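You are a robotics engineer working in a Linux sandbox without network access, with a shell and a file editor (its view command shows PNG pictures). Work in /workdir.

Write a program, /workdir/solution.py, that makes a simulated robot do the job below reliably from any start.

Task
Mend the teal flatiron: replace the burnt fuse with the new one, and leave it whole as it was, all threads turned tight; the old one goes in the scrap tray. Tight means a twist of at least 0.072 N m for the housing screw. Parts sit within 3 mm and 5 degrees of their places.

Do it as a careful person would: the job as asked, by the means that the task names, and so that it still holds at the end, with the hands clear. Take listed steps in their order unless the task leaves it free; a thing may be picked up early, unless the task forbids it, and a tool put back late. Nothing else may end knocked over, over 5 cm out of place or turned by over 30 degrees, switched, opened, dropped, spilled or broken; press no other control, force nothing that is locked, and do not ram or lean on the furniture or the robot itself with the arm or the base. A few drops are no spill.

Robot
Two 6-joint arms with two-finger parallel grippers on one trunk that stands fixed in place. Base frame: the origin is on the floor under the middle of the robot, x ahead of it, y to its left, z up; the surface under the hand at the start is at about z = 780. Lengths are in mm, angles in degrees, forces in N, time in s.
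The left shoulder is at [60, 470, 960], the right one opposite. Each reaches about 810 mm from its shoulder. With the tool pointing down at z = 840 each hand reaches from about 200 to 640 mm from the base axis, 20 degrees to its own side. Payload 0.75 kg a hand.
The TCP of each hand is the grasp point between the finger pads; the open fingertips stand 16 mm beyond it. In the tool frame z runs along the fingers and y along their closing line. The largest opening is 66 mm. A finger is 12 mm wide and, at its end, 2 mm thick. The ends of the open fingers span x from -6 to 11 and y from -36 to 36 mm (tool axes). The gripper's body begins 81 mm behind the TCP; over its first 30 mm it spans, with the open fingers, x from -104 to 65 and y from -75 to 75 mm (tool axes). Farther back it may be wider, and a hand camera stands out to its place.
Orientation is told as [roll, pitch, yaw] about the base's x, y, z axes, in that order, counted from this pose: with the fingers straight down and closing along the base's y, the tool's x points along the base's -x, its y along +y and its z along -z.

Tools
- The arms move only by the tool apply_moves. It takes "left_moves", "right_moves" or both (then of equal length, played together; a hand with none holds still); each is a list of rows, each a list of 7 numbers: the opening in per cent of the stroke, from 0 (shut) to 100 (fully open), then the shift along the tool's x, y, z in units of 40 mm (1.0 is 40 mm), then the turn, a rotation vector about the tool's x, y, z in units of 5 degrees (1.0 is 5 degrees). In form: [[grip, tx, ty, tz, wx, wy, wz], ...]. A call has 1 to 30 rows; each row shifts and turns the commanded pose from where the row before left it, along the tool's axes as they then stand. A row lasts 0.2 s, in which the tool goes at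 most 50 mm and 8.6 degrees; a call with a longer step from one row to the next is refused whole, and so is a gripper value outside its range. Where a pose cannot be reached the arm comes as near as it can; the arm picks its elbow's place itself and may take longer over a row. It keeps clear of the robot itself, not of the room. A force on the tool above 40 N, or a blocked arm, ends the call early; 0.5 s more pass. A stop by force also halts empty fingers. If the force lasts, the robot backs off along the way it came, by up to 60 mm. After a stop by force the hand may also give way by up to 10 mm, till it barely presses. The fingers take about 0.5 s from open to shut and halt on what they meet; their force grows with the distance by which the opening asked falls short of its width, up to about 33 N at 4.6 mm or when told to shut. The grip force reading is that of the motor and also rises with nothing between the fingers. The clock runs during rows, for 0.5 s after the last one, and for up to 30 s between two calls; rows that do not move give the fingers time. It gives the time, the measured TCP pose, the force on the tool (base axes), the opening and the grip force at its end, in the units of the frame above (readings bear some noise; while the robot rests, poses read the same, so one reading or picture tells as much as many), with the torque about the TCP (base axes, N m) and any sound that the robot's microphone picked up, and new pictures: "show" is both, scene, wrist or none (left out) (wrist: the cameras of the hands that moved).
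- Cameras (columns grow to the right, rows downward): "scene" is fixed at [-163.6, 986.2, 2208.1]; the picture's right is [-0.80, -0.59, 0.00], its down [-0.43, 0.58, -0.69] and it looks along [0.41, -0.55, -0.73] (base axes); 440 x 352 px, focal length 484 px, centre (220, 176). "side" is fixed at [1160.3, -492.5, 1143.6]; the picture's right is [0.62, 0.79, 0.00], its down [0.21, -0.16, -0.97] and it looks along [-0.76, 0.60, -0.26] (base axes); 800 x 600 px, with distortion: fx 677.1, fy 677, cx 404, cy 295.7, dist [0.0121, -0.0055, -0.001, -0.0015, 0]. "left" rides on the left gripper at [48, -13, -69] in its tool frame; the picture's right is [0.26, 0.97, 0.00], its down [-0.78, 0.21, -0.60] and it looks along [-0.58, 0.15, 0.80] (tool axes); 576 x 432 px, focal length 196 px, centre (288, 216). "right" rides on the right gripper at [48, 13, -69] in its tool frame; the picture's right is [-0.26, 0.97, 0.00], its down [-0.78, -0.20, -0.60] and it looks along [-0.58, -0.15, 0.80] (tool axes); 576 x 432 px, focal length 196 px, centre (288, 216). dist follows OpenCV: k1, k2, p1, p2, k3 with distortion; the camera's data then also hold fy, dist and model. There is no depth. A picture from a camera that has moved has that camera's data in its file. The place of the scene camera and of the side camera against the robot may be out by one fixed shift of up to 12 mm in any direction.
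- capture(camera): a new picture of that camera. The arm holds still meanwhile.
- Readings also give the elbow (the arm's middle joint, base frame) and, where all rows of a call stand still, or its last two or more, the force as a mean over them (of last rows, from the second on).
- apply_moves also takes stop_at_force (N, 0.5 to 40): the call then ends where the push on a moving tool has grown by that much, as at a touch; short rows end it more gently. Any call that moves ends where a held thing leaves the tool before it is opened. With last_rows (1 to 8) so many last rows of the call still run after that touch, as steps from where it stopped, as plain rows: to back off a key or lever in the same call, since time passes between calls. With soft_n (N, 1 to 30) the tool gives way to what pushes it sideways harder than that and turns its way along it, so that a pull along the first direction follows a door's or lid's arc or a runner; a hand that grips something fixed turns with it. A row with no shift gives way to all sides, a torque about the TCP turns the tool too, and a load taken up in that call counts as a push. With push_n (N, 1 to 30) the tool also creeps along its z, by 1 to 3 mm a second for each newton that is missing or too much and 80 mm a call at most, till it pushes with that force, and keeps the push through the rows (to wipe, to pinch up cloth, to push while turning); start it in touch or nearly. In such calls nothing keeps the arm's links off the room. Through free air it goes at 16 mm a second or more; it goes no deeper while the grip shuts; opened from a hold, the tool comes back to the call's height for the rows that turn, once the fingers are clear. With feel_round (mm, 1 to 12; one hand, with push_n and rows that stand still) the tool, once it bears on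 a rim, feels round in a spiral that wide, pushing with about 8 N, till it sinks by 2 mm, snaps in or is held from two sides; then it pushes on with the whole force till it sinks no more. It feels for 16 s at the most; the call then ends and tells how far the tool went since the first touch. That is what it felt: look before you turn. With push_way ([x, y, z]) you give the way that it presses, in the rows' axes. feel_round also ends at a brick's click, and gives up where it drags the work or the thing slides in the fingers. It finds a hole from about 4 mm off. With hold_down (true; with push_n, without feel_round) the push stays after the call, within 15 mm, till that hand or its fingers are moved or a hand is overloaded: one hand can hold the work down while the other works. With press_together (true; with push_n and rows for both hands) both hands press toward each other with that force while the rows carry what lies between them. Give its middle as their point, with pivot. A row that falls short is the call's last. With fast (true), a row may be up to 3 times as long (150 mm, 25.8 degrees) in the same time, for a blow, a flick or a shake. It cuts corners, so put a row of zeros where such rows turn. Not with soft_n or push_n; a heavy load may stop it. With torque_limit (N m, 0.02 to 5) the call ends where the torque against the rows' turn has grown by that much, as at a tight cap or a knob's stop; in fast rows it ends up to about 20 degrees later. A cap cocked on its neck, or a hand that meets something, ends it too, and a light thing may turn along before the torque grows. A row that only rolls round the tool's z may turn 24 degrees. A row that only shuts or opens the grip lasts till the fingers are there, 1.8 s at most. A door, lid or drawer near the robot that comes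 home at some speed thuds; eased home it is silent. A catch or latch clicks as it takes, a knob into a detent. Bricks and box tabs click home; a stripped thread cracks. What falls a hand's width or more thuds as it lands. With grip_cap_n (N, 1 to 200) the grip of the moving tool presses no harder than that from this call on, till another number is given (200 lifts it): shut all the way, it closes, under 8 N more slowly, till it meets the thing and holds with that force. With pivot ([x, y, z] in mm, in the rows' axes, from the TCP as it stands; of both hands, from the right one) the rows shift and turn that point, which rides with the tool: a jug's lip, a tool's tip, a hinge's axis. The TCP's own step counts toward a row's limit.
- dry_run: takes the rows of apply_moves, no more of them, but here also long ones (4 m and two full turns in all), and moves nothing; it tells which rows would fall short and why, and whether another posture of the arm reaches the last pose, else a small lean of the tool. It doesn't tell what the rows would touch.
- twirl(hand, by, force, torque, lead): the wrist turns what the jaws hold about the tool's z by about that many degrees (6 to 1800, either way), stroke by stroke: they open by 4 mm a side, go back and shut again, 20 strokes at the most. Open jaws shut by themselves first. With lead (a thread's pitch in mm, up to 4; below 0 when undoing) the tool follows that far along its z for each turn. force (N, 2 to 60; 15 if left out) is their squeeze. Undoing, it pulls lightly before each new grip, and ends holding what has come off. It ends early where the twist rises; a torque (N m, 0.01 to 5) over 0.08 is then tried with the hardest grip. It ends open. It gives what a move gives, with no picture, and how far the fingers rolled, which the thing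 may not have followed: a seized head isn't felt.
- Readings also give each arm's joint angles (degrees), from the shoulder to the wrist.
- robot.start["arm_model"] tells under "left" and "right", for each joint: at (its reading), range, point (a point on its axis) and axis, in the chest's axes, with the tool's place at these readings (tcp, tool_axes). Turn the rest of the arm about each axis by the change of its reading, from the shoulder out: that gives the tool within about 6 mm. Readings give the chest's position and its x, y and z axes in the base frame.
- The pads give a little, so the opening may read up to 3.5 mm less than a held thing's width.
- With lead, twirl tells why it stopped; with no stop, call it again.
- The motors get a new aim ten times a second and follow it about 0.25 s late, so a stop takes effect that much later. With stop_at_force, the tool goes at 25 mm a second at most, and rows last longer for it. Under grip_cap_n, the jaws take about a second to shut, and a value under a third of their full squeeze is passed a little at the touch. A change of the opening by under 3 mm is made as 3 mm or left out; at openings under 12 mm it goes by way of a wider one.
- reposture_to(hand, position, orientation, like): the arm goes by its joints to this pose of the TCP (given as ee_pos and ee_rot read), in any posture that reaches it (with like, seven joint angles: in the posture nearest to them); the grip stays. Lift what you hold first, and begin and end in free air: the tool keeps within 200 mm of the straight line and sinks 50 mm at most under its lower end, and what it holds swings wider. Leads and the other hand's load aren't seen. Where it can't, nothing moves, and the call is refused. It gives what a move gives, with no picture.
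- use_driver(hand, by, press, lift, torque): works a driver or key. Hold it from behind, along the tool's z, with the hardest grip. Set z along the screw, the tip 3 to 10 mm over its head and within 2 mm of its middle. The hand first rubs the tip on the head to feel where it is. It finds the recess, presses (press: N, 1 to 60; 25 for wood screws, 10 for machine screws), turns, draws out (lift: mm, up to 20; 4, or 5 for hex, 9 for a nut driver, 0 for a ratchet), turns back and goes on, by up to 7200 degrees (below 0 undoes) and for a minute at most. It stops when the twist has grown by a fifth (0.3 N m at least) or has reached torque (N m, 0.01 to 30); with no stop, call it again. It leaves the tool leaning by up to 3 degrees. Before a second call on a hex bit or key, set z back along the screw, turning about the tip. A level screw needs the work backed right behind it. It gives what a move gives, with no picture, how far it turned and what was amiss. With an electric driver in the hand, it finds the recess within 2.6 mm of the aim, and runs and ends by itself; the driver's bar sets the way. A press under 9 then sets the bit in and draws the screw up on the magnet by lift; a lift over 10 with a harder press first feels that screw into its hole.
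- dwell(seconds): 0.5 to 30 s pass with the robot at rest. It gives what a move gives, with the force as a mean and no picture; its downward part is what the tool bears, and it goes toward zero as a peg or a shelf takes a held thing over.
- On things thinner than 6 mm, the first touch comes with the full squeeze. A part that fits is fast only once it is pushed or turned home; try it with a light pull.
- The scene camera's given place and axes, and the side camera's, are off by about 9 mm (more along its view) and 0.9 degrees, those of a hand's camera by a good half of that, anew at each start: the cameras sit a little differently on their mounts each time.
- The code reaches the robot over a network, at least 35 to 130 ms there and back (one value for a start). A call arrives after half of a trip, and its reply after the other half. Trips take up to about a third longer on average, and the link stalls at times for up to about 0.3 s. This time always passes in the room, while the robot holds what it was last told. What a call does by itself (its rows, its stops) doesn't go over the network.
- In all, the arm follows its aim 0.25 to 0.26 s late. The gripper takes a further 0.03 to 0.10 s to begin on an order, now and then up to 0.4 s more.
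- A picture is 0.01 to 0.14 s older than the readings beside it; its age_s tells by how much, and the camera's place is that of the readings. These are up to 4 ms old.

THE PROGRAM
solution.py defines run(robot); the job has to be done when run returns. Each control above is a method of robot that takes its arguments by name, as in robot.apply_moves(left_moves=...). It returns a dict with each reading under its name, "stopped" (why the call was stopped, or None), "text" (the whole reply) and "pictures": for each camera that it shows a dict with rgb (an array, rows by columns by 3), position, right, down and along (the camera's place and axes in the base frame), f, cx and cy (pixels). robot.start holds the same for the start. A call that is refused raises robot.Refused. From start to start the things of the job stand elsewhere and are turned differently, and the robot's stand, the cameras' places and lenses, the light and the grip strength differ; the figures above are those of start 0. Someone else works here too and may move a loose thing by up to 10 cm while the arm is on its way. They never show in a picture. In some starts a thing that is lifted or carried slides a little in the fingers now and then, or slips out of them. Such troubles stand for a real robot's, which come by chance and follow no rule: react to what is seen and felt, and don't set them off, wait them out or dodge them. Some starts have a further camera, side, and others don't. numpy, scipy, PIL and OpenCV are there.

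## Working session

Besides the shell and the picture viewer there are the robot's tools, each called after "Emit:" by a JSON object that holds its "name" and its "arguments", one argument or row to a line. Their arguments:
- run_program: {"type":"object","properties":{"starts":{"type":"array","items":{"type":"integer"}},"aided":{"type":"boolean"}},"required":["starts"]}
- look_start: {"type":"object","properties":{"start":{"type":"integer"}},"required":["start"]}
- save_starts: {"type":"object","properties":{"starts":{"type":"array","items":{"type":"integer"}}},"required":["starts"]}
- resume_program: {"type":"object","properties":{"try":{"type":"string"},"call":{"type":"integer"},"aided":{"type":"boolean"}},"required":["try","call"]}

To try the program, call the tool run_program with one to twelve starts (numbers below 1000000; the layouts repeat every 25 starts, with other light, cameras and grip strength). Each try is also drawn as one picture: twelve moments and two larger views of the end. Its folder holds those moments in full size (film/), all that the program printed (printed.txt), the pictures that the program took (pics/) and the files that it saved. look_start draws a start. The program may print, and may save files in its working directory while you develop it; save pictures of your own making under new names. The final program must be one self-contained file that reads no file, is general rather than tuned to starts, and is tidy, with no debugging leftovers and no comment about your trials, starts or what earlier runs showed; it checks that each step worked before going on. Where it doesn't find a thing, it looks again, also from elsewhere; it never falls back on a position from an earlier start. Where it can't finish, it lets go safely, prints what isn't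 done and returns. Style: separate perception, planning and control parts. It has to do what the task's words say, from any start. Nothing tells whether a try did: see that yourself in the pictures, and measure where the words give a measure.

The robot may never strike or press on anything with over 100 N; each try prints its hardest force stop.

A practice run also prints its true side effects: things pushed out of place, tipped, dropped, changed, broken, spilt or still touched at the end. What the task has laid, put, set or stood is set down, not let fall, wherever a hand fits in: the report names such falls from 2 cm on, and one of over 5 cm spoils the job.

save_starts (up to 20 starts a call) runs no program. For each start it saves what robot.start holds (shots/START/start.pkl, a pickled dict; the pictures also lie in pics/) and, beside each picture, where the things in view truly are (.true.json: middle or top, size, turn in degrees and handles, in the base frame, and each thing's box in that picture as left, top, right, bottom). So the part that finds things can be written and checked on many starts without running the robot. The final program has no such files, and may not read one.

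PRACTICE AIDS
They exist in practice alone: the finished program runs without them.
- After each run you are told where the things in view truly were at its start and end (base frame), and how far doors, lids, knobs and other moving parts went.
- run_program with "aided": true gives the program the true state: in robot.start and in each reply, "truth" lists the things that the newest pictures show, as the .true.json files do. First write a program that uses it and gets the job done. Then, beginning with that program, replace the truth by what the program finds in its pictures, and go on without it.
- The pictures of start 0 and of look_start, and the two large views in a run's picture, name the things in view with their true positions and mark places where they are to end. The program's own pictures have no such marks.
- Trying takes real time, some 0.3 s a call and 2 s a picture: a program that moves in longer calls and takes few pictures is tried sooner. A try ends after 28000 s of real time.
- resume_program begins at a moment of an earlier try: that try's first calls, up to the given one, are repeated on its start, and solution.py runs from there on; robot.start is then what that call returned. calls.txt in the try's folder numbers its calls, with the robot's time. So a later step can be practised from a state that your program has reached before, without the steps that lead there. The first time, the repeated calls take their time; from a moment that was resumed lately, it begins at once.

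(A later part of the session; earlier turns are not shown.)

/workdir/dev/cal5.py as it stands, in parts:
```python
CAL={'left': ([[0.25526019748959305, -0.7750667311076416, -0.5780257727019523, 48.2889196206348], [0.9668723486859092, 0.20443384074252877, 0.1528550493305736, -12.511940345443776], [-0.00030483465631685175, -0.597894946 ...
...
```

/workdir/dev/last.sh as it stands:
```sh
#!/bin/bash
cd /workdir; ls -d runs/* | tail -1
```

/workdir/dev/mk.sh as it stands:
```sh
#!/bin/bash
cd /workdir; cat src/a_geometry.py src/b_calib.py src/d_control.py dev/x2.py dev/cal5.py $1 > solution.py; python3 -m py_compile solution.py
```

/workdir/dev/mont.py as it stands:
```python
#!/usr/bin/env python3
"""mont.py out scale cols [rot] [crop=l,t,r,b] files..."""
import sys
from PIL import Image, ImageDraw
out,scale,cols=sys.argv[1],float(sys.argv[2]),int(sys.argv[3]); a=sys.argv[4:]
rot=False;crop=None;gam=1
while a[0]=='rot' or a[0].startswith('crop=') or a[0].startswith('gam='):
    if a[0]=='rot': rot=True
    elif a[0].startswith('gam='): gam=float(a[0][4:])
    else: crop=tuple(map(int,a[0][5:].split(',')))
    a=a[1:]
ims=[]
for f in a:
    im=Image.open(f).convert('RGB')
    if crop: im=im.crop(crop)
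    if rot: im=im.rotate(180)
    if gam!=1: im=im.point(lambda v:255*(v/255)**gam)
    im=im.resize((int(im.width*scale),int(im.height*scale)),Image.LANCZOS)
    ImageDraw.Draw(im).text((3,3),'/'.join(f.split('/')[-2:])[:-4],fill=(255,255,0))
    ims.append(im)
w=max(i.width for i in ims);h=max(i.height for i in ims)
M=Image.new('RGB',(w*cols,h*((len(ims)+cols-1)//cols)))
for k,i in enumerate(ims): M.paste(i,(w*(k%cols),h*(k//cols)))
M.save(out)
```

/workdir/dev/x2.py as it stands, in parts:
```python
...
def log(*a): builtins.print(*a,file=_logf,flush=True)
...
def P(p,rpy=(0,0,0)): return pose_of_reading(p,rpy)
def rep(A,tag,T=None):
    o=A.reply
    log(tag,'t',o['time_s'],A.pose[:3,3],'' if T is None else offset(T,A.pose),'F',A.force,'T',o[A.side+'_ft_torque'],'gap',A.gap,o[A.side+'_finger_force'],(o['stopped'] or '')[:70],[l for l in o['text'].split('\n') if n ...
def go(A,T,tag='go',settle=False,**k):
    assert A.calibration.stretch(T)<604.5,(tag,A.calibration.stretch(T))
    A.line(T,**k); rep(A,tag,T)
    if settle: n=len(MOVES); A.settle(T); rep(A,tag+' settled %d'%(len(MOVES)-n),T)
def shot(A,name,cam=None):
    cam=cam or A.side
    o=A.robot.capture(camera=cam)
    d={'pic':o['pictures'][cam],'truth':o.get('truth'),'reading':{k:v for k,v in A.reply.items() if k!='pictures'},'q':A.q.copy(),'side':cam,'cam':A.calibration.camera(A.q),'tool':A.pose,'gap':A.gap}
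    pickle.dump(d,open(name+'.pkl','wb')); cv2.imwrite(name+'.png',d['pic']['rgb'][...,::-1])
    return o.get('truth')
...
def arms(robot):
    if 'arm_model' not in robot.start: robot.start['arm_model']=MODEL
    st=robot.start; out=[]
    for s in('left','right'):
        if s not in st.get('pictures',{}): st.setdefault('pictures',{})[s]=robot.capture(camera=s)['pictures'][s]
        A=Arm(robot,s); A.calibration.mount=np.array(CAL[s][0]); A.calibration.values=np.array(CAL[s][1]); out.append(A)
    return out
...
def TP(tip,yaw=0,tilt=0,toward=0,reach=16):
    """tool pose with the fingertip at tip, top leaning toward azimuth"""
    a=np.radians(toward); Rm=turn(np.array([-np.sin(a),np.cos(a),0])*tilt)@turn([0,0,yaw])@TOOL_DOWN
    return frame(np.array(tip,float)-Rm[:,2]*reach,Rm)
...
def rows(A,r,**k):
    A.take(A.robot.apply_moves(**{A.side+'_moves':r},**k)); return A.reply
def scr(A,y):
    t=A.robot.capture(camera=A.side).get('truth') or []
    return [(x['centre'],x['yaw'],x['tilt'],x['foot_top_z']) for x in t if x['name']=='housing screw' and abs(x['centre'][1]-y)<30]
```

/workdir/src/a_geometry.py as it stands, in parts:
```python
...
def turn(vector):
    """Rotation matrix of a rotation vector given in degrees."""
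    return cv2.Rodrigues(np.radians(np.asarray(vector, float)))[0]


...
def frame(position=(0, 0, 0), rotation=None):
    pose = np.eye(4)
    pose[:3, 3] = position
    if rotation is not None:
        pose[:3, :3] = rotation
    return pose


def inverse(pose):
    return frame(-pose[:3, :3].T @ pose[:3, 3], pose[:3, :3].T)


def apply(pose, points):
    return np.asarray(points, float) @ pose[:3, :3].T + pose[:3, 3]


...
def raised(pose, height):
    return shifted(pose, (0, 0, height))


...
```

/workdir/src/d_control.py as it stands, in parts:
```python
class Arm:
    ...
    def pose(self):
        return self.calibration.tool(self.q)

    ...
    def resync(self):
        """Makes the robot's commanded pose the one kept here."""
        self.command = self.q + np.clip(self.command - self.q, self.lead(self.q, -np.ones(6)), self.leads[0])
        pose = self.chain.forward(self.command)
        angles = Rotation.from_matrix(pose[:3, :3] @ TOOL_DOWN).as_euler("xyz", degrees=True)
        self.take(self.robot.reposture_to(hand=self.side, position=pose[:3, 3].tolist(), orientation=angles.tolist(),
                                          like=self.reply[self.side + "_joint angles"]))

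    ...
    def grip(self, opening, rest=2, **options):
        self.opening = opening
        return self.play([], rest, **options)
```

View /workdir/v/a.png

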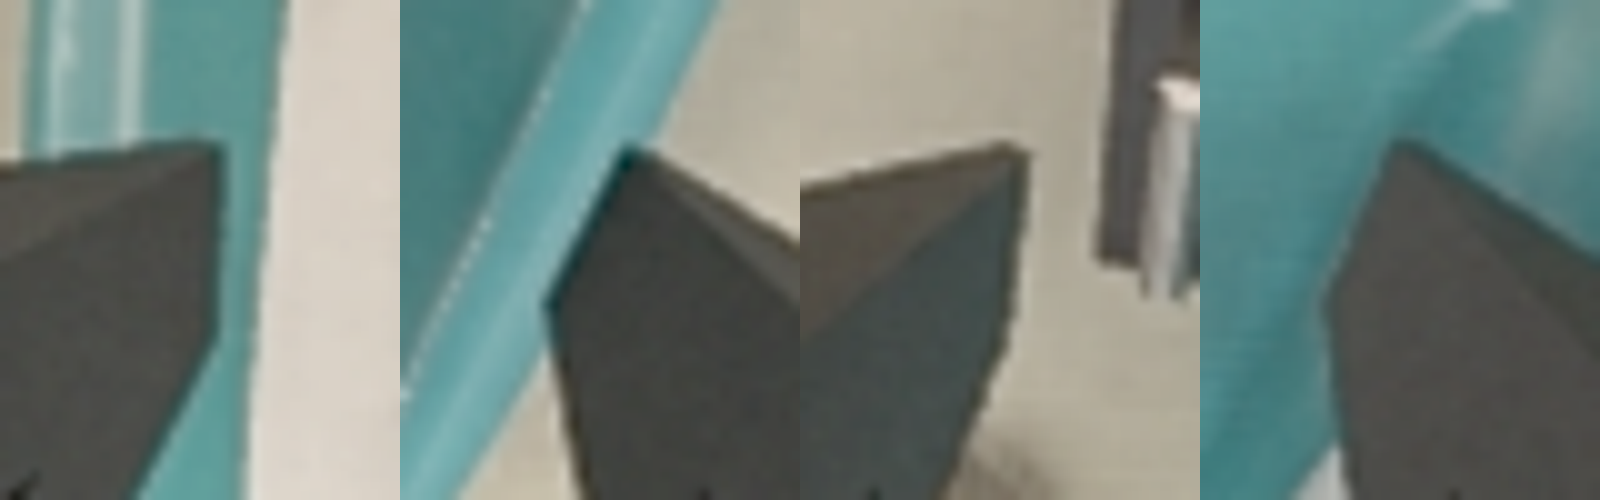

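```bash
cd /workdir && python3 - <<'EOF'
for f in('a_geometry','b_calib','d_control'): exec(open(f'/workdir/src/{f}.py').read())
exec(open('dev/cal5.py').read())
from scipy.optimize import least_squares
np.set_printoptions(precision=2,suppress=True)
M=np.array(CAL['left'][0]); v=np.array(CAL['left'][1]); C=frame(v[15:18],turn(v[18:21]))@M
obs=[(60.2,-1,0,(195+22.6,152+14.5)),(60.2,1,0,(322+22.0,182+14.5)),(60.2,-1,1,(195+21.9,152+34.0)),(60.2,1,1,(322+14.4,182+30.5)),
(39.5,-1,0,(218+23.2,157+14.8)),(39.5,1,0,(305+19,178+14.0)),(39.5,1,1,(305+11.9,178+30.3)),
(15.4,1,0,(301,186.1)),(15.4,1,1,(295,202.1)),(15.4,-1,0,(267.9,178.1)),(19.6,1,0,(305.4,187.1)),(19.6,-1,0,(263.1,177.3))]
def f(p):
    r=[]
    for g,s,k,u in obs:
        Y=apply(inverse(C),[p[k],p[3]+s*(g/2+p[4]),p[2]]); r+=list(Y[:2]/Y[2]*196+[288,216]-u)
    return r
r=least_squares(f,[8,0,16,0,0]); print(r.x,np.std(r.fun))
EOF
```

```text
[ 8.25 -1.64 17.17 -0.    0.29] 0.33844150176535676
```

```bash
cd /workdir
cat > dev/e13.py <<'EOF'
def run(robot):
    L,R=arms(robot); L.opening=16; L.resync(); R.resync()
    S=np.array([354,221,854.3])
    T=TP(S,-90,10,90)@frame((-2.5,0,0))
    go(L,T@frame((0,0,-15)),step=3,settle=True)
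    go(L,T@frame((0,0,-3)),step=2,settle=True)
    go(L,T,step=1); shot(L,'c3')
    rows(L,[[22,0,0,0,0,0,2.5]]*2)
    for k in range(50):
        g=0 if k==0 else 11
        rows(L,[[g,0,0,0,0,0,0]]*2+[[g,0,0,0,0,0,-2.5]]*4); s=scr(L,221); o=L.reply
        log(k,L.pose[:3,3],L.force,L.gap,o['left_finger_force'],s,apply(inverse(L.pose),np.array(s[0][0])+[0,0,5]) if s else '',[l for l in o['text'].split('\n') if 'heard' in l or 'stopped' in l])
        if k%10==0: shot(L,'d%02d'%k)
        if 'heard' in L.reply['text']: break
        rows(L,[[20,0,0,0,0,0,0]]*2+[[20,0,0,0,0,0,10/3]]*3)
    shot(L,'e0')
EOF
dev/mk.sh dev/e13.py
```

```text
(no output)
```

Emit:
{"name": "resume_program", "arguments": {
  "try": "012_start5",
  "call": 69,
  "aided": true
}}

```text
start 5: the program ran to its end; ended at 329 s after 167 calls; force stops 0; side effects: ti housing is still touched; picture: runs/019_start5/film.png
truly, at the start (base frame, mm): black skirt middle [355.0, 133.0, 818.0], turned 90.0 degrees; teal housing middle [354.0, 132.0, 874.0], turned 90.0 degrees; new fuse middle [461.0, -13.0, 800.0], turned -53.0 degrees; housing screw middle [355.0, 214.0, 850.0], turned 90.0 degrees; red steam needle middle [355.0, 187.0, 841.0], turned 90.0 degrees; white heel rest middle [355.0, 16.0, 856.0], turned 90.0 degrees; scrap top [415.0, -190.0, 797.0], turned -90.0 degrees; cross screwdriver middle [300.0, -150.0, 808.0], turned -90.0 degrees; scrap tray middle [415.0, -190.0, 804.0], turned -90.0 degrees; grey soleplate middle [355.0, 118.0, 822.0], turned 90.0 degrees; iron job board middle [415.0, 120.0, 791.0], turned -90.0 degrees
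truly, at the end (base frame, mm): black skirt middle [355.0, 141.0, 818.0], turned 91.0 degrees; teal housing middle [354.0, 140.0, 874.0], turned 91.0 degrees; new fuse middle [460.0, -12.0, 800.0], turned -53.0 degrees; housing screw middle [356.0, 32.0, 850.0], turned 91.0 degrees; housing screw middle [353.0, 221.0, 854.0], turned -16.0 degrees; red steam needle middle [354.0, 194.0, 841.0], turned 91.0 degrees; white heel rest middle [497.0, 418.0, 837.0], turned 91.0 degrees; scrap top [414.0, -189.0, 797.0], turned -90.0 degrees; grey soleplate middle [355.0, 126.0, 822.0], turned 91.0 degrees; iron job board middle [414.0, 121.0, 791.0], turned -90.0 degrees; cross screwdriver middle [299.0, -149.0, 808.0], turned -90.0 degrees; scrap tray middle [414.0, -189.0, 804.0], turned -90.0 degrees; iron leaflet middle [695.0, 400.0, 913.0], turned -90.0 degrees
```

```bash
cd /workdir; D=$(dev/last.sh); cat $D/log.txt | cut -c1-200 ; tail -1 $D/calls.txt;  dev/mont.py v/a.png 2.4 4 crop=200,130,380,270 $D/c3.png $D/d??.png $D/e0.png
```

```text
go t 95.1 [352.6 225.1 883. ] [-1.4  1.2 -2.3  0.6  0.2 -0.3] F [ 3.2 -2.5 -1.1] T [0.09, 0.09, -0.03] gap 15.4 0.0  
go settled 3 t 98.1 [353.4 224.2 884.6] [-0.6  0.2 -0.7 -0.3 -0.4 -0.2] F [ 1.3 -1.3 -1.8] T [-0.05, -0.01, 0.04] gap 15.4 0.0  
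go t 100.1 [354.4 221.9 872.2] [ 0.4  0.  -1.3  0.1 -0.   0. ] F [0.5 0.9 1.5] T [0.08, 0.08, -0.03] gap 15.4 0.1  
go settled 0 t 100.1 [354.4 221.9 872.2] [ 0.4  0.  -1.3  0.1 -0.   0. ] F [0.5 0.9 1.5] T [0.08, 0.08, -0.03] gap 15.4 0.1  
go t 101.3 [354.3 222.  870.5] [0.3 0.7 0.  0.1 0.  0.1] F [ 0.   3.7 15.2] T [0.22, 0.21, -0.06] gap 15.4 0.0  
0 [356.6 218.6 871.5] [ 6.4 -5.1  3.5] 7.6 25.0 [([354.0, 221.0, 850.0], 140.0, 1, [843.0, 858.0])] [ 6.  -0.4 15.7] []
1 [356.  219.7 871.1] [ 4.5 -0.7  8.8] 8.4 6.3 [([354.0, 221.0, 850.0], 175.0, 0, [843.0, 858.0])] [ 4.7 -0.2 15.6] []
2 [356.2 218.4 871.4] [ 6.8 -4.5  4.8] 7.6 20.5 [([354.0, 221.0, 851.0], -131.0, 1, [843.0, 858.0])] [ 5.9 -0.  14.6] []
3 [356.  220.1 871.1] [ 4.8 -1.7  8.3] 8.7 6.1 [([354.0, 221.0, 851.0], -111.0, 0, [843.0, 858.0])] [ 4.1 -0.4 14.7] []
4 [356.1 219.8 871.2] [ 5.  -0.5  5.7] 8.4 6.2 [([354.0, 221.0, 851.0], -84.0, 1, [843.0, 858.0])] [ 4.5 -0.5 14.7] []
5 [355.9 219.6 871.2] [ 5.6 -2.8  6. ] 7.8 20.4 [([354.0, 221.0, 851.0], -48.0, 1, [843.0, 858.0])] [ 4.7 -0.2 14.7] []
6 [356.1 219.5 871.1] [ 4.9 -0.4  9.6] 8.7 4.7 [([354.0, 221.0, 851.0], -29.0, 0, [843.0, 858.0])] [ 4.7 -0.3 14.5] []
7 [356.3 218.7 871. ] [ 6.  -3.9  3.2] 8.1 20.0 [([354.0, 221.0, 851.0], 19.0, 1, [843.0, 858.0])] [ 5.6 -0.3 14.3] []
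8 [355.8 220.2 870.9] [2.4 0.5 8.6] 8.7 4.9 [([354.0, 221.0, 851.0], 38.0, 0, [843.0, 859.0])] [ 3.9 -0.3 14.5] []
9 [355.9 219.3 871.1] [ 6.  -2.5 10.5] 8.7 5.6 [([354.0, 221.0, 851.0], 64.0, 1, [843.0, 859.0])] [ 4.9 -0.1 14.5] []
10 [355.8 220.3 871.1] [ 3.7 -1.3  7.3] 8.4 7.2 [([354.0, 221.0, 851.0], 97.0, 1, [844.0, 859.0])] [ 3.9 -0.4 14.7] []
11 [355.8 219.9 871.1] [ 4.5 -2.1  6.2] 8.4 6.5 [([354.0, 221.0, 851.0], 126.0, 0, [844.0, 859.0])] [ 4.3 -0.2 14.7] []
12 [355.9 219.5 871.2] [ 5.1 -3.   5.7] 8.7 7.1 [([354.0, 221.0, 851.0], 158.0, 1, [844.0, 859.0])] [ 4.7 -0.2 14.7] []
13 [355.8 219.8 871.1] [ 5.5 -2.6  9.8] 8.4 6.6 [([354.0, 221.0, 851.0], -174.0, 0, [844.0, 859.0])] [ 4.3 -0.2 14.7] []
14 [355.6 220.1 871.2] [ 5.  -2.   6.8] 8.7 6.3 [([354.0, 221.0, 851.0], -142.0, 1, [844.0, 859.0])] [ 4.  -0.1 14.8] []
15 [356.4 219.  871.1] [ 6.7 -2.1  9.6] 8.7 6.8 [([354.0, 221.0, 851.0], -113.0, 1, [844.0, 859.0])] [ 5.4 -0.4 14.4] []
16 [356.1 219.7 871.2] [ 6.  -3.3  8. ] 8.4 5.8 [([354.0, 221.0, 851.0], -86.0, 0, [844.0, 859.0])] [ 4.6 -0.3 14.7] []
17 [356.2 218.6 871.3] [ 7.5 -6.3  2.3] 8.1 19.5 [([354.0, 221.0, 852.0], -43.0, 1, [844.0, 859.0])] [ 5.5 -0.2 13.5] []
18 [355.8 219.9 871.1] [ 3.7 -2.   9.2] 8.7 5.3 [([354.0, 221.0, 852.0], 2.0, 0, [844.0, 859.0])] [ 4.1 -0.4 13.7] []
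19 [355.9 219.9 871.2] [ 3.7 -1.8 10.6] 8.4 6.9 [([354.0, 221.0, 852.0], 30.0, 0, [844.0, 859.0])] [ 4.1 -0.4 13.7] []
20 [355.9 219.4 871.2] [ 3.2 -1.5  6.1] 8.4 6.8 [([354.0, 221.0, 852.0], 65.0, 1, [844.0, 859.0])] [ 4.6 -0.2 13.6] []
21 [355.8 219.9 871.2] [ 3.9 -1.8  8.5] 8.7 6.5 [([354.0, 221.0, 852.0], 95.0, 0, [844.0, 859.0])] [ 4.1 -0.4 13.7] []
22 [355.9 219.5 870.9] [ 6.6 -2.4  6.7] 8.4 7.0 [([354.0, 221.0, 852.0], 127.0, 0, [844.0, 860.0])] [ 4.5 -0.2 13.3] []
23 [356.  219.7 871.1] [ 7.  -3.3  7.8] 8.7 7.4 [([354.0, 221.0, 852.0], 159.0, 1, [844.0, 860.0])] [ 4.4 -0.4 13.6] []
24 [355.8 219.8 871.1] [ 4.8 -2.4  7.4] 8.4 6.3 [([354.0, 221.0, 852.0], -175.0, 0, [845.0, 860.0])] [ 4.2 -0.3 13.6] []
25 [355.8 219.5 871.1] [ 4.1 -1.8  7.5] 8.4 6.7 [([353.0, 221.0, 852.0], -143.0, 0, [845.0, 860.0])] [ 4.9 -1.  13.6] []
26 [355.5 220.1 871.1] [ 3.7 -1.9  5.9] 8.7 6.6 [([353.0, 221.0, 852.0], -114.0, 0, [845.0, 860.0])] [ 4.3 -1.  13.7] []
27 [355.6 220.  871.1] [ 4.  -2.9  7.3] 8.4 6.7 [([353.0, 221.0, 852.0], -85.0, 0, [845.0, 860.0])] [ 4.3 -1.  13.6] []
28 [355.7 219.8 871.1] [ 5.4 -2.3  9.8] 8.4 7.1 [([353.0, 221.0, 852.0], -55.0, 0, [845.0, 860.0])] [ 4.6 -1.1 13.6] []
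29 [356.  218.7 871.3] [ 5.8 -3.5  2.8] 8.1 20.2 [([353.0, 221.0, 852.0], -7.0, 1, [845.0, 860.0])] [ 5.8 -0.9 13.6] []
30 [356.  218.7 871.2] [ 6.8 -4.6  3.1] 8.1 21.3 [([353.0, 221.0, 853.0], 40.0, 1, [845.0, 860.0])] [ 5.5 -1.  12.5] []
31 [356.2 218.3 871. ] [ 6.3 -5.9  5.5] 8.1 21.5 [([353.0, 221.0, 853.0], 88.0, 1, [845.0, 860.0])] [ 6.  -1.  12.3] []
32 [356.1 218.2 871. ] [ 7.5 -4.5  4.4] 8.1 20.7 [([353.0, 221.0, 853.0], 131.0, 1, [845.0, 860.0])] [ 6.1 -0.9 12.3] []
33 [355.8 219.3 871.1] [ 6.8 -3.7  7.3] 8.7 5.5 [([353.0, 221.0, 853.0], 155.0, 0, [845.0, 860.0])] [ 4.9 -1.  12.6] []
34 [355.8 219.3 871.2] [ 5.3 -2.3  7.1] 8.7 5.5 [([353.0, 221.0, 853.0], -175.0, 0, [845.0, 860.0])] [ 4.9 -1.1 12.6] []
35 [355.7 219.5 871.1] [ 5.1 -2.4  6.8] 8.4 7.2 [([353.0, 221.0, 853.0], -143.0, 1, [845.0, 861.0])] [ 4.7 -1.1 12.6] []
36 [355.7 219.5 871.1] [ 4.7 -2.6  9.2] 8.4 6.8 [([353.0, 221.0, 853.0], -113.0, 1, [845.0, 861.0])] [ 4.6 -1.  12.6] []
37 [355.6 219.3 871.2] [ 4.  -1.5  6. ] 8.4 6.5 [([353.0, 221.0, 853.0], -84.0, 0, [846.0, 861.0])] [ 4.8 -0.9 12.6] []
38 [356.  218.8 871.2] [ 4.4 -3.3  4.2] 8.1 19.8 [([353.0, 221.0, 853.0], -45.0, 0, [846.0, 861.0])] [ 5.5 -1.  12.5] []
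39 [355.7 219.1 871.1] [ 5.3 -3.4  7.3] 8.7 4.8 [([353.0, 221.0, 853.0], -24.0, 0, [846.0, 861.0])] [ 5.  -0.8 12.5] []
40 [355.3 220.3 871.1] [ 4.6 -3.   6.8] 8.4 6.2 [([353.0, 221.0, 853.0], 6.0, 0, [846.0, 861.0])] [ 3.7 -1.  12.7] []
41 [355.5 219.5 871. ] [ 4.8 -1.6  7.2] 8.4 6.2 [([353.0, 221.0, 853.0], 35.0, 0, [846.0, 861.0])] [ 4.6 -0.9 12.5] []
42 [355.9 219.3 871.3] [ 4.5 -2.9  8.4] 8.7 6.5 [([353.0, 221.0, 853.0], 65.0, 0, [846.0, 861.0])] [ 4.9 -1.1 12.7] []
43 [355.6 219.6 871. ] [ 4.8 -2.   6. ] 8.4 6.2 [([353.0, 221.0, 853.0], 96.0, 0, [846.0, 861.0])] [ 4.5 -0.9 12.5] []
44 [355.6 219.4 871.1] [ 6.2 -3.8  5.8] 8.4 6.5 [([353.0, 221.0, 854.0], 128.0, 0, [846.0, 861.0])] [ 4.5 -1.  11.6] []
45 [355.6 219.5 871.1] [ 5.  -1.2  7.6] 8.7 7.1 [([353.0, 221.0, 854.0], 157.0, 0, [846.0, 861.0])] [ 4.4 -1.  11.6] []
46 [356.1 218.1 871.3] [ 5.1 -4.8  2.1] 8.1 20.0 [([353.0, 221.0, 854.0], -158.0, 0, [846.0, 861.0])] [ 6.  -1.  11.5] []
47 [355.9 217.9 871.2] [ 7.2 -6.3  1.5] 8.1 20.7 [([353.0, 222.0, 854.0], -111.0, 1, [846.0, 861.0])] [ 7.  -0.3 11.2] []
48 [356.2 218.1 871.3] [ 6.7 -4.9  4.1] 8.1 21.7 [([353.0, 222.0, 854.0], -63.0, 1, [846.0, 862.0])] [ 6.9 -0.7 11.3] []
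49 [355.8 218.2 871.4] [ 7.5 -6.2  1.9] 8.1 20.8 [([353.0, 222.0, 854.0], -17.0, 1, [847.0, 862.0])] [ 6.8 -0.3 11.5] []
236 328.9 s capture
```

View /workdir/v/a.png

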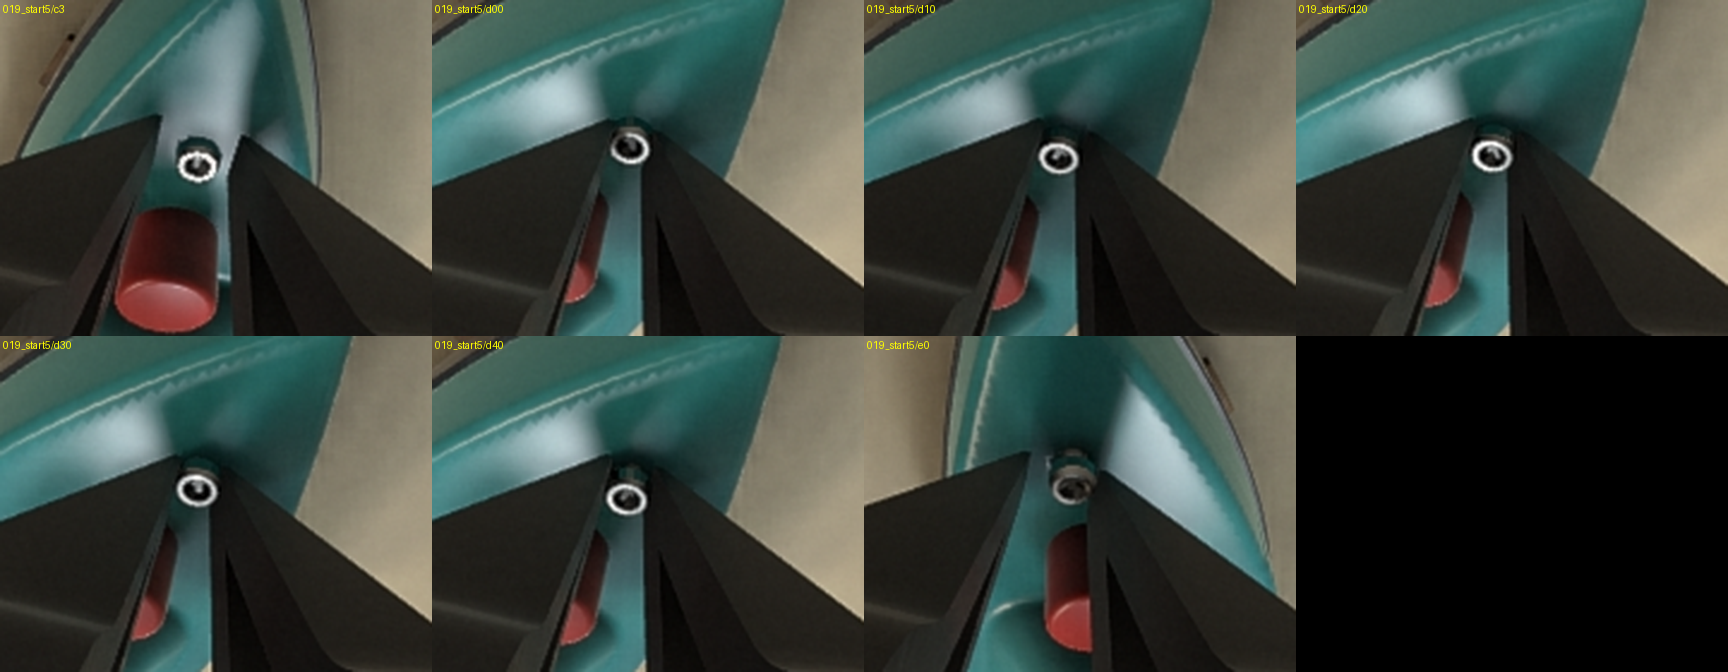

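```bash
cd /workdir && cat > dev/e13.py <<'EOF'
def run(robot):
    L,R=arms(robot); L.opening=14
    rows(L,[[22,0,0,-.15,0,0,-2.5]]*2); L.resync()
    S=np.array([353.3,221.5,857.5])
    for j in range(5):
        T=TP(S,-90,10,90)@frame((-2.5,0,0))
        L.opening=14; go(L,T,step=2,settle=True)
        L.grip(0,grip_cap_n=12); go(L,raised(T,3),'pull',step=1); log(scr(L,221)); go(L,raised(T,6),'pull',step=1); s=scr(L,221); log(s); shot(L,'e%d'%j)
        t=[x['centre'][2] for x in robot.capture(camera='left')['truth'] if x['name']=='teal housing']; log(t)
        if s[0][0][2]-t[0]>-20+3+.4*j: break
        go(L,T,step=1); L.grip(14); go(L,T,step=2,settle=True)
        rows(L,[[20,0,0,0,0,0,2.5]]*2)
        for k in range(4):
            rows(L,[[0,0,0,0,0,0,0]]*3+[[0,0,0,0,0,0,-10/3]]*3); o=L.reply
            log(k,L.pose[:3,3],L.force,L.gap,[l for l in o['text'].split('\n') if 'heard' in l or 'stopped' in l])
            rows(L,[[20,0,0,0,0,0,0]]*2+[[20,0,0,0,0,0,10/3 if k<3 else 5/3]]*3)
        log(scr(L,221))
EOF
dev/mk.sh dev/e13.py
```

```text
(no output)
```

Emit:
{"name": "resume_program", "arguments": {
  "try": "019_start5",
  "call": 236,
  "aided": true
}}

```text
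start 5: the program crashed; ended at 329 s after 2 calls; force stops 0; side effects: ti housing is still touched; picture: runs/020_start5/film.png
truly, at the start (base frame, mm): black skirt middle [355.0, 133.0, 818.0], turned 90.0 degrees; teal housing middle [354.0, 132.0, 874.0], turned 90.0 degrees; new fuse middle [461.0, -13.0, 800.0], turned -53.0 degrees; housing screw middle [355.0, 214.0, 850.0], turned 90.0 degrees; red steam needle middle [355.0, 187.0, 841.0], turned 90.0 degrees; white heel rest middle [355.0, 16.0, 856.0], turned 90.0 degrees; scrap top [415.0, -190.0, 797.0], turned -90.0 degrees; cross screwdriver middle [300.0, -150.0, 808.0], turned -90.0 degrees; scrap tray middle [415.0, -190.0, 804.0], turned -90.0 degrees; grey soleplate middle [355.0, 118.0, 822.0], turned 90.0 degrees; iron job board middle [415.0, 120.0, 791.0], turned -90.0 degrees
truly, at the end (base frame, mm): black skirt middle [355.0, 141.0, 818.0], turned 91.0 degrees; teal housing middle [354.0, 140.0, 874.0], turned 91.0 degrees; new fuse middle [460.0, -12.0, 800.0], turned -53.0 degrees; housing screw middle [356.0, 32.0, 850.0], turned 91.0 degrees; housing screw middle [353.0, 221.0, 854.0], turned -16.0 degrees; red steam needle middle [354.0, 194.0, 841.0], turned 91.0 degrees; white heel rest middle [497.0, 418.0, 837.0], turned 91.0 degrees; scrap top [414.0, -189.0, 797.0], turned -90.0 degrees; grey soleplate middle [355.0, 126.0, 822.0], turned 91.0 degrees; iron job board middle [414.0, 121.0, 791.0], turned -90.0 degrees; cross screwdriver middle [299.0, -149.0, 808.0], turned -90.0 degrees; scrap tray middle [414.0, -189.0, 804.0], turned -90.0 degrees; iron leaflet middle [695.0, 400.0, 913.0], turned -90.0 degrees
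Traceback (most recent call last):
  File "solution.py", line 348, in run
    rows(L,[[22,0,0,-.15,0,0,-2.5]]*2); L.resync()
    ~~~~^^^^^^^^^^^^^^^^^^^^^^^^^^^^^^
  File "solution.py", line 339, in rows
    A.take(A.robot.apply_moves(**{A.side+'_moves':r},**k)); return A.reply
           ~~~~~~~~~~~~~~~~~~~^^^^^^^^^^^^^^^^^^^^^^^^^^^
Refused: row 1 steps farther than a row can; nothing moved
```

```bash
cd /workdir; D=$(dev/last.sh); cat $D/log.txt | cut -c1-200 ; tail -1 $D/calls.txt
```

```text
237 329.0 s capture
```

```bash
cd /workdir && for d in runs/01[2-9]* runs/020*; do echo $d $(stat -c %y $d/solution.py | cut -c12-19) $(stat -c %y $d/log.txt | cut -c12-19) $(stat -c %y $d/film.png | cut -c12-19) $(tail -1 $d/calls.txt); done; stat -c '%y %n' dev/e1[0-3].py; ls -la --time-style=full-iso runs/019_start5 | cut -c30-; nproc; uptime
```

```text
runs/012_start5 03:20:18 03:20:59 00:00:00 69 92.0 s capture
runs/013_start5 03:21:48 03:22:49 00:00:00 68 85.2 s capture
runs/014_start5 03:33:33 03:34:59 00:00:00 128 160.9 s capture
runs/015_start5 03:36:54 03:39:26 00:00:00 175 221.9 s capture
runs/016_start5 03:40:08 03:42:05 00:00:00 202 250.8 s capture
runs/017_start5 03:43:16 03:43:55 00:00:00 202 245.4 s capture
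runs/018_start5 03:44:44 03:47:23 00:00:00 287 358.0 s capture
runs/019_start5 03:51:46 04:01:05 00:00:00 236 328.9 s capture
runs/020_start5 04:02:28 04:02:29 00:00:00 237 329.0 s capture
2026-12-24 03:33:23.459181567 +0000 dev/e10.py
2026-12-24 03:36:41.187648002 +0000 dev/e11.py
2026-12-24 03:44:25.287627160 +0000 dev/e12.py
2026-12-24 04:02:14.418686746 +0000 dev/e13.py

4096 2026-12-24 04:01:50.455580222 +0000 .
4096 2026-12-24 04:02:28.931578495 +0000 ..
2648 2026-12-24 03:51:53.848660696 +0000 c3.pkl
6113 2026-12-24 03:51:53.859607015 +0000 c3.png
5191 1970-01-01 00:00:00.000000000 +0000 calls.txt
2656 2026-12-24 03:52:01.610538887 +0000 d00.pkl
9911 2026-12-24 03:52:01.623606666 +0000 d00.png
2655 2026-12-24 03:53:47.240375114 +0000 d10.pkl
3146 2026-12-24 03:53:47.247601923 +0000 d10.png
2654 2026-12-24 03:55:40.521463776 +0000 d20.pkl
0174 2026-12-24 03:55:40.531596835 +0000 d20.png
2655 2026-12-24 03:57:34.159591732 +0000 d30.pkl
7538 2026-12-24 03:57:34.171591732 +0000 d30.png
2648 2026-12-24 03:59:29.839586537 +0000 d40.pkl
8257 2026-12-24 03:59:29.851586537 +0000 d40.png
2656 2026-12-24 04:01:11.281347872 +0000 e0.pkl
9564 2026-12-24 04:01:11.295581981 +0000 e0.png
4096 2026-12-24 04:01:50.439580223 +0000 film
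4951 1970-01-01 00:00:00.000000000 +0000 film.png
6599 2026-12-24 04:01:05.663582234 +0000 log.txt
3472 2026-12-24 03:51:53.261133457 +0000 moves.pkl
4096 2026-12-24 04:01:11.263853901 +0000 pics
   0 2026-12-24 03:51:46.462011472 +0000 printed.txt
9376 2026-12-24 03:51:46.163164999 +0000 solution.py
2
 04:17:58 up  1:30,  0 users,  load average: 0.00, 0.00, 0.00
```

```bash
cd /workdir
for d in runs/007*; do echo $d $(stat -c %y $d/solution.py | cut -c12-19) $(stat -c %y $d/log.pkl | cut -c12-19) $(tail -1 $d/calls.txt); done
sed -i 's/rows(L,\[\[22,0,0,-.15,0,0,-2.5\]\]\*2)/rows(L,[[22,0,0,-.1,0,0,-5\/3]]*3)/' dev/e13.py; dev/mk.sh dev/e13.py
```

```text
runs/007_start19 03:08:10 03:09:10 50 136.1 s apply_moves
runs/007_start22 03:08:08 03:09:10 50 137.2 s apply_moves
runs/007_start5 03:08:09 03:09:07 50 128.2 s apply_moves
runs/007_start8 03:08:10 03:09:10 50 133.2 s apply_moves
```

Emit:
{"name": "resume_program", "arguments": {
  "try": "019_start5",
  "call": 236,
  "aided": true
}}

```text
start 5: the program ran to its end; ended at 441 s after 90 calls; force stops 0; side effects: ti screw is still touched; picture: runs/021_start5/film.png
truly, at the start (base frame, mm): black skirt middle [355.0, 133.0, 818.0], turned 90.0 degrees; teal housing middle [354.0, 132.0, 874.0], turned 90.0 degrees; new fuse middle [461.0, -13.0, 800.0], turned -53.0 degrees; housing screw middle [355.0, 214.0, 850.0], turned 90.0 degrees; red steam needle middle [355.0, 187.0, 841.0], turned 90.0 degrees; white heel rest middle [355.0, 16.0, 856.0], turned 90.0 degrees; scrap top [415.0, -190.0, 797.0], turned -90.0 degrees; cross screwdriver middle [300.0, -150.0, 808.0], turned -90.0 degrees; scrap tray middle [415.0, -190.0, 804.0], turned -90.0 degrees; grey soleplate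 middle [355.0, 118.0, 822.0], turned 90.0 degrees; iron job board middle [415.0, 120.0, 791.0], turned -90.0 degrees
truly, at the end (base frame, mm): black skirt middle [354.0, 141.0, 818.0], turned 91.0 degrees; teal housing middle [354.0, 140.0, 874.0], turned 91.0 degrees; new fuse middle [460.0, -12.0, 800.0], turned -53.0 degrees; housing screw middle [356.0, 32.0, 850.0], turned 91.0 degrees; housing screw middle [353.0, 220.0, 863.0], turned -170.0 degrees; red steam needle middle [353.0, 194.0, 841.0], turned 91.0 degrees; white heel rest middle [497.0, 418.0, 837.0], turned 91.0 degrees; scrap top [414.0, -189.0, 797.0], turned -90.0 degrees; grey soleplate middle [355.0, 126.0, 822.0], turned 91.0 degrees; iron job board middle [414.0, 121.0, 791.0], turned -90.0 degrees; cross screwdriver middle [299.0, -149.0, 808.0], turned -90.0 degrees; scrap tray middle [414.0, -189.0, 804.0], turned -90.0 degrees; iron leaflet middle [695.0, 400.0, 913.0], turned -90.0 degrees
```

```bash
cd /workdir; D=$(dev/last.sh); cat $D/log.txt | cut -c1-200 ; tail -1 $D/calls.txt
```

```text
go t 332.9 [352.2 221.2 873. ] [-1.1 -0.6 -0.7 -0.   0.1  0.3] F [ 2.7 -2.2 -1.1] T [0.03, 0.1, 0.01] gap 15.7 0.0  
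go settled 2 t 334.9 [352.9 222.  874.3] [-0.4  0.2  0.6 -0.2 -0.3 -0.3] F [ 3.3 -3.  -1. ] T [0.06, 0.11, -0.02] gap 15.7 0.1  
pull t 337.9 [353.7 222.7 875.3] [ 0.4  0.9 -1.4 -0.2 -0.3 -0. ] F [ 5.   0.1 -1.1] T [-0.08, -0.17, 0.02] gap 7.8 12.8  
[([353.0, 221.0, 854.0], -6.0, 1, [847.0, 862.0])]
pull t 339.8 [352.3 222.2 878.3] [-1.   0.4 -1.4  0.1 -0.3  0.1] F [-0.2 -0.5 -1.8] T [-0.06, -0.09, 0.0] gap 0.0 19.5 stopped in row 6 (left hand): the held thing left the tool; the comman 
[([353.0, 221.0, 854.0], -6.0, 0, [847.0, 862.0])]
[874.0]
go t 341.9 [352.9 221.1 878.1] [-0.4 -0.7  4.4 -0.3 -0.2 -0.1] F [-3.8  2.1  5.2] T [0.11, 0.07, -0.01] gap 0.0 19.3  
go t 345.3 [354.2 221.7 876.7] [ 0.9 -0.2  3.  -0.3 -0.3  0. ] F [-0.1  0.1  1.4] T [0.05, 0.11, -0.02] gap 14.0 0.0  
go settled 1 t 346.3 [353.8 221.9 873.4] [ 0.5  0.1 -0.3 -0.1 -0.1  0.1] F [-0.4  0.2  0. ] T [-0.04, 0.0, 0.01] gap 14.0 0.0  
0 [354.6 222.  873.1] [ 2.7 -1.2  1.2] 8.1 []
1 [354.7 221.7 873. ] [ 3.1 -1.4  1.4] 7.8 []
2 [354.5 222.1 872.9] [ 1.4  0.1 -0.7] 8.1 []
3 [354.5 221.8 872.6] [3.7 0.5 1.4] 8.1 []
[([353.0, 221.0, 854.0], -177.0, 0, [847.0, 862.0])]
go t 365.9 [354.2 221.2 877.1] [ 0.9 -0.7  3.4 -0.4 -0.6  0.3] F [-0.4  0.2 -3.1] T [-0.07, -0.08, 0.03] gap 13.2 0.2  
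go settled 3 t 368.9 [353.8 221.7 873.3] [ 0.5 -0.1 -0.4  0.1  0.1  0.1] F [-3.9  1.3 -1. ] T [-0.01, -0.05, 0.03] gap 13.2 0.0  
pull t 371.7 [354.  222.  876.1] [ 0.7  0.2 -0.5  0.2 -0.1 -0. ] F [ 2.7 -2.  -7.7] T [-0.02, -0.13, 0.03] gap 8.1 12.8  
[([353.0, 221.0, 855.0], -177.0, 1, [848.0, 863.0])]
pull t 373.2 [355.2 220.8 884.2] [ 1.9 -1.1  4.6 -0.5 -0.4  0. ] F [ 0.  -0.7 -2.9] T [-0.03, -0.09, -0.03] gap 0.0 11.5 stopped in row 5 (left hand): the held thing left the tool; the comman 
[([353.0, 221.0, 854.0], -177.0, 0, [847.0, 862.0])]
[874.0]
go t 376.4 [354.5 221.  878.3] [ 1.2 -0.8  4.6 -0.5 -0.7 -0.1] F [ 0.7 -0.2  5.3] T [0.06, 0.1, -0.06] gap 0.0 11.6  
go t 379.9 [352.9 222.  877. ] [-0.4  0.2  3.3 -0.3 -0.5 -0.1] F [-0.3 -0.3  1.8] T [-0.09, -0.03, -0.02] gap 14.0 0.1  
go settled 1 t 380.9 [353.5 221.8 873.6] [ 0.2  0.  -0.1 -0.2 -0.4 -0. ] F [-0.6  0.6  0.1] T [0.06, 0.08, -0.03] gap 14.0 0.0  
0 [354.2 222.4 873.2] [ 3.3 -0.3  0.5] 7.8 []
1 [354.7 221.5 873.3] [3.2 0.5 0.4] 8.1 []
2 [354.8 220.8 872.9] [ 3.3  0.3 -0.8] 8.1 []
3 [354.6 220.9 872.7] [ 2.5  0.6 -0.6] 8.1 []
[([353.0, 221.0, 855.0], 6.0, 0, [847.0, 862.0])]
go t 398.1 [353.3 221.1 873.8] [-0.  -0.7  0.1  0.1 -0.   0.2] F [-2.   0.9 -0.1] T [-0.06, -0.07, 0.01] gap 13.2 0.1  
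go settled 5 t 403.1 [353.8 221.4 874.1] [ 0.5 -0.5  0.4  0.3 -0.1 -0.1] F [-1.1  1.   0.1] T [-0.09, -0.11, 0.02] gap 13.2 0.0  
pull t 405.7 [353.9 221.9 875.8] [ 0.6  0.  -0.9  0.2 -0.1 -0.1] F [ 4.6 -5.7 -4.8] T [-0.03, -0.07, -0.01] gap 8.1 12.7  
[([353.0, 221.0, 856.0], 7.0, 1, [848.0, 863.0])]
pull t 407.4 [354.8 222.4 884.5] [ 1.5  0.6  4.8 -0.5 -0.4  0.2] F [ 0.6  0.1 -2.8] T [-0.02, -0.04, -0.02] gap 0.0 17.7 stopped in row 5 (left hand): the held thing left the tool; the comman 
[([353.0, 221.0, 855.0], 7.0, 0, [847.0, 862.0])]
[874.0]
go t 410.7 [354.9 221.2 878.9] [ 1.6 -0.6  5.2 -0.5 -0.8 -0. ] F [-0.4  1.5  8.8] T [0.13, 0.12, -0.04] gap 0.0 17.8  
go t 414.5 [352.3 221.4 876.6] [-1.  -0.4  2.9 -0.1 -0.2  0.3] F [-1.1  0.5  0.9] T [-0.08, -0.09, 0.05] gap 14.0 0.0  
go settled 2 t 416.5 [353.3 222.2 874.2] [ 0.   0.3  0.5  0.  -0.1  0.1] F [-0.4 -1.1  1. ] T [0.08, 0.1, -0.04] gap 14.0 0.0  
0 [354.6 222.1 873.6] [0.5 0.6 3.9] 8.1 []
1 [354.3 222.3 873.2] [0.2 0.1 1.7] 8.1 []
2 [354.  222.8 872.5] [-0.9  0.2  1. ] 8.4 []
3 [353.6 222.8 872.3] [ 0.1 -1.2  3.5] 8.4 []
[([353.0, 221.0, 855.0], -169.0, 0, [848.0, 863.0])]
go t 434.1 [353.6 219.9 878.7] [ 0.3 -1.9  5.  -0.3 -0.6 -0.1] F [ 0.3  0.3 -2.1] T [-0.09, -0.09, 0.01] gap 13.4 0.1  
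go settled 2 t 436.1 [352.9 221.3 874.8] [-0.4 -0.5  1.1  0.2  0.1  0. ] F [-3.  2. -1.] T [-0.08, -0.04, 0.02] gap 13.4 0.0  
pull t 438.9 [353.3 220.5 881.3] [-0.  -1.3  4.6 -0.5 -0.5  0.1] F [ 2.7 -2.3 -0.4] T [0.04, 0.1, 0.0] gap 8.1 23.7  
[([352.0, 220.0, 862.0], -170.0, 1, [854.0, 869.0])]
pull t 440.3 [353.9 220.9 882.5] [ 0.6 -1.   2.8 -0.4 -0.3  0.2] F [-2.7  1.5 -0.6] T [-0.07, -0.08, 0.06] gap 8.1 23.5  
[([353.0, 221.0, 863.0], -170.0, 1, [855.0, 871.0])]
[874.0]
326 440.6 s capture
```

```bash
cd /workdir
cat > dev/e14.py <<'EOF'
def run(robot):
    L,R=arms(robot); L.opening=0; L.resync(); R.resync()
    T=TP([353.3,221.3,858.3],-90,10,90)@frame((-2.5,0,0))
    go(L,T,step=1.5); log(scr(L,221)); L.grip(14,grip_cap_n=200); log(scr(L,221))
    go(L,T@frame((0,0,-25)),step=5); log(scr(L,221)); shot(L,'s0')
    go(L,P([354,260,1000],[0,0,-90])); go(L,P([300,330,1000],[0,0,-90]))
    R.grip(14)
    S=np.array([356,32,854.8]); T=TP(S,90,12,-90)@frame((-2.5,0,0))
    go(R,T@frame((0,0,-110))); go(R,T@frame((0,0,-20)),step=15); go(R,T@frame((0,0,-5)),step=3,settle=True); go(R,T,step=2); shot(R,'s1')
    rows(R,[[21,0,0,0,0,0,3]]*2); rep(R,'back')
    Z=[0,0,0,0,0]
    for k in range(14):
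        st=[[0,0]+Z]+[[0]+Z+[-4]]*3+[[0,0]+Z]+[[21,0]+Z]+[[21]+Z+[4]]*3+[[21,0]+Z]
        r=[list(x) for x in st*3]
        if k in(2,4,6,8): r[0][3]=-.02
        rows(R,r); o=R.reply; s=scr(R,32)
        log(k,o['time_s'],R.pose[:3,3],R.force,R.gap,s,apply(inverse(R.pose),np.array(s[0][0])+[0,0,5]) if s else '',[l for l in o['text'].split('\n') if 'heard' in l or 'stopped' in l])
        if o['stopped']: break
    shot(R,'s2')
EOF
dev/mk.sh dev/e14.py
```

```text
(no output)
```

Emit:
{"name": "resume_program", "arguments": {
  "try": "021_start5",
  "call": 326,
  "aided": true
}}

```text
start 5: the program ran to its end; ended at 574 s after 50 calls; force stops 0; side effects: ti housing is still touched; picture: runs/022_start5/film.png
truly, at the start (base frame, mm): black skirt middle [355.0, 133.0, 818.0], turned 90.0 degrees; teal housing middle [354.0, 132.0, 874.0], turned 90.0 degrees; new fuse middle [461.0, -13.0, 800.0], turned -53.0 degrees; housing screw middle [355.0, 214.0, 850.0], turned 90.0 degrees; red steam needle middle [355.0, 187.0, 841.0], turned 90.0 degrees; white heel rest middle [355.0, 16.0, 856.0], turned 90.0 degrees; scrap top [415.0, -190.0, 797.0], turned -90.0 degrees; cross screwdriver middle [300.0, -150.0, 808.0], turned -90.0 degrees; scrap tray middle [415.0, -190.0, 804.0], turned -90.0 degrees; grey soleplate middle [355.0, 118.0, 822.0], turned 90.0 degrees; iron job board middle [415.0, 120.0, 791.0], turned -90.0 degrees
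truly, at the end (base frame, mm): black skirt middle [355.0, 142.0, 819.0], turned 91.0 degrees; teal housing middle [355.0, 142.0, 875.0], turned 91.0 degrees; new fuse middle [460.0, -11.0, 800.0], turned -53.0 degrees; housing screw middle [356.0, 33.0, 855.0], turned -68.0 degrees; housing screw middle [354.0, 222.0, 855.0], turned -169.0 degrees; red steam needle middle [355.0, 196.0, 841.0], turned 90.0 degrees; white heel rest middle [497.0, 419.0, 837.0], turned 91.0 degrees; scrap top [415.0, -189.0, 797.0], turned -90.0 degrees; grey soleplate middle [355.0, 127.0, 822.0], turned 91.0 degrees; iron job board middle [414.0, 122.0, 791.0], turned -90.0 degrees; cross screwdriver middle [300.0, -149.0, 808.0], turned -90.0 degrees; scrap tray middle [414.0, -189.0, 804.0], turned -90.0 degrees; iron leaflet middle [695.0, 400.0, 913.0], turned -90.0 degrees; red steam seal middle [783.0, -38.0, 809.0], turned -90.0 degrees; small screw middle [794.0, -54.0, 809.0], turned 120.0 degrees
```

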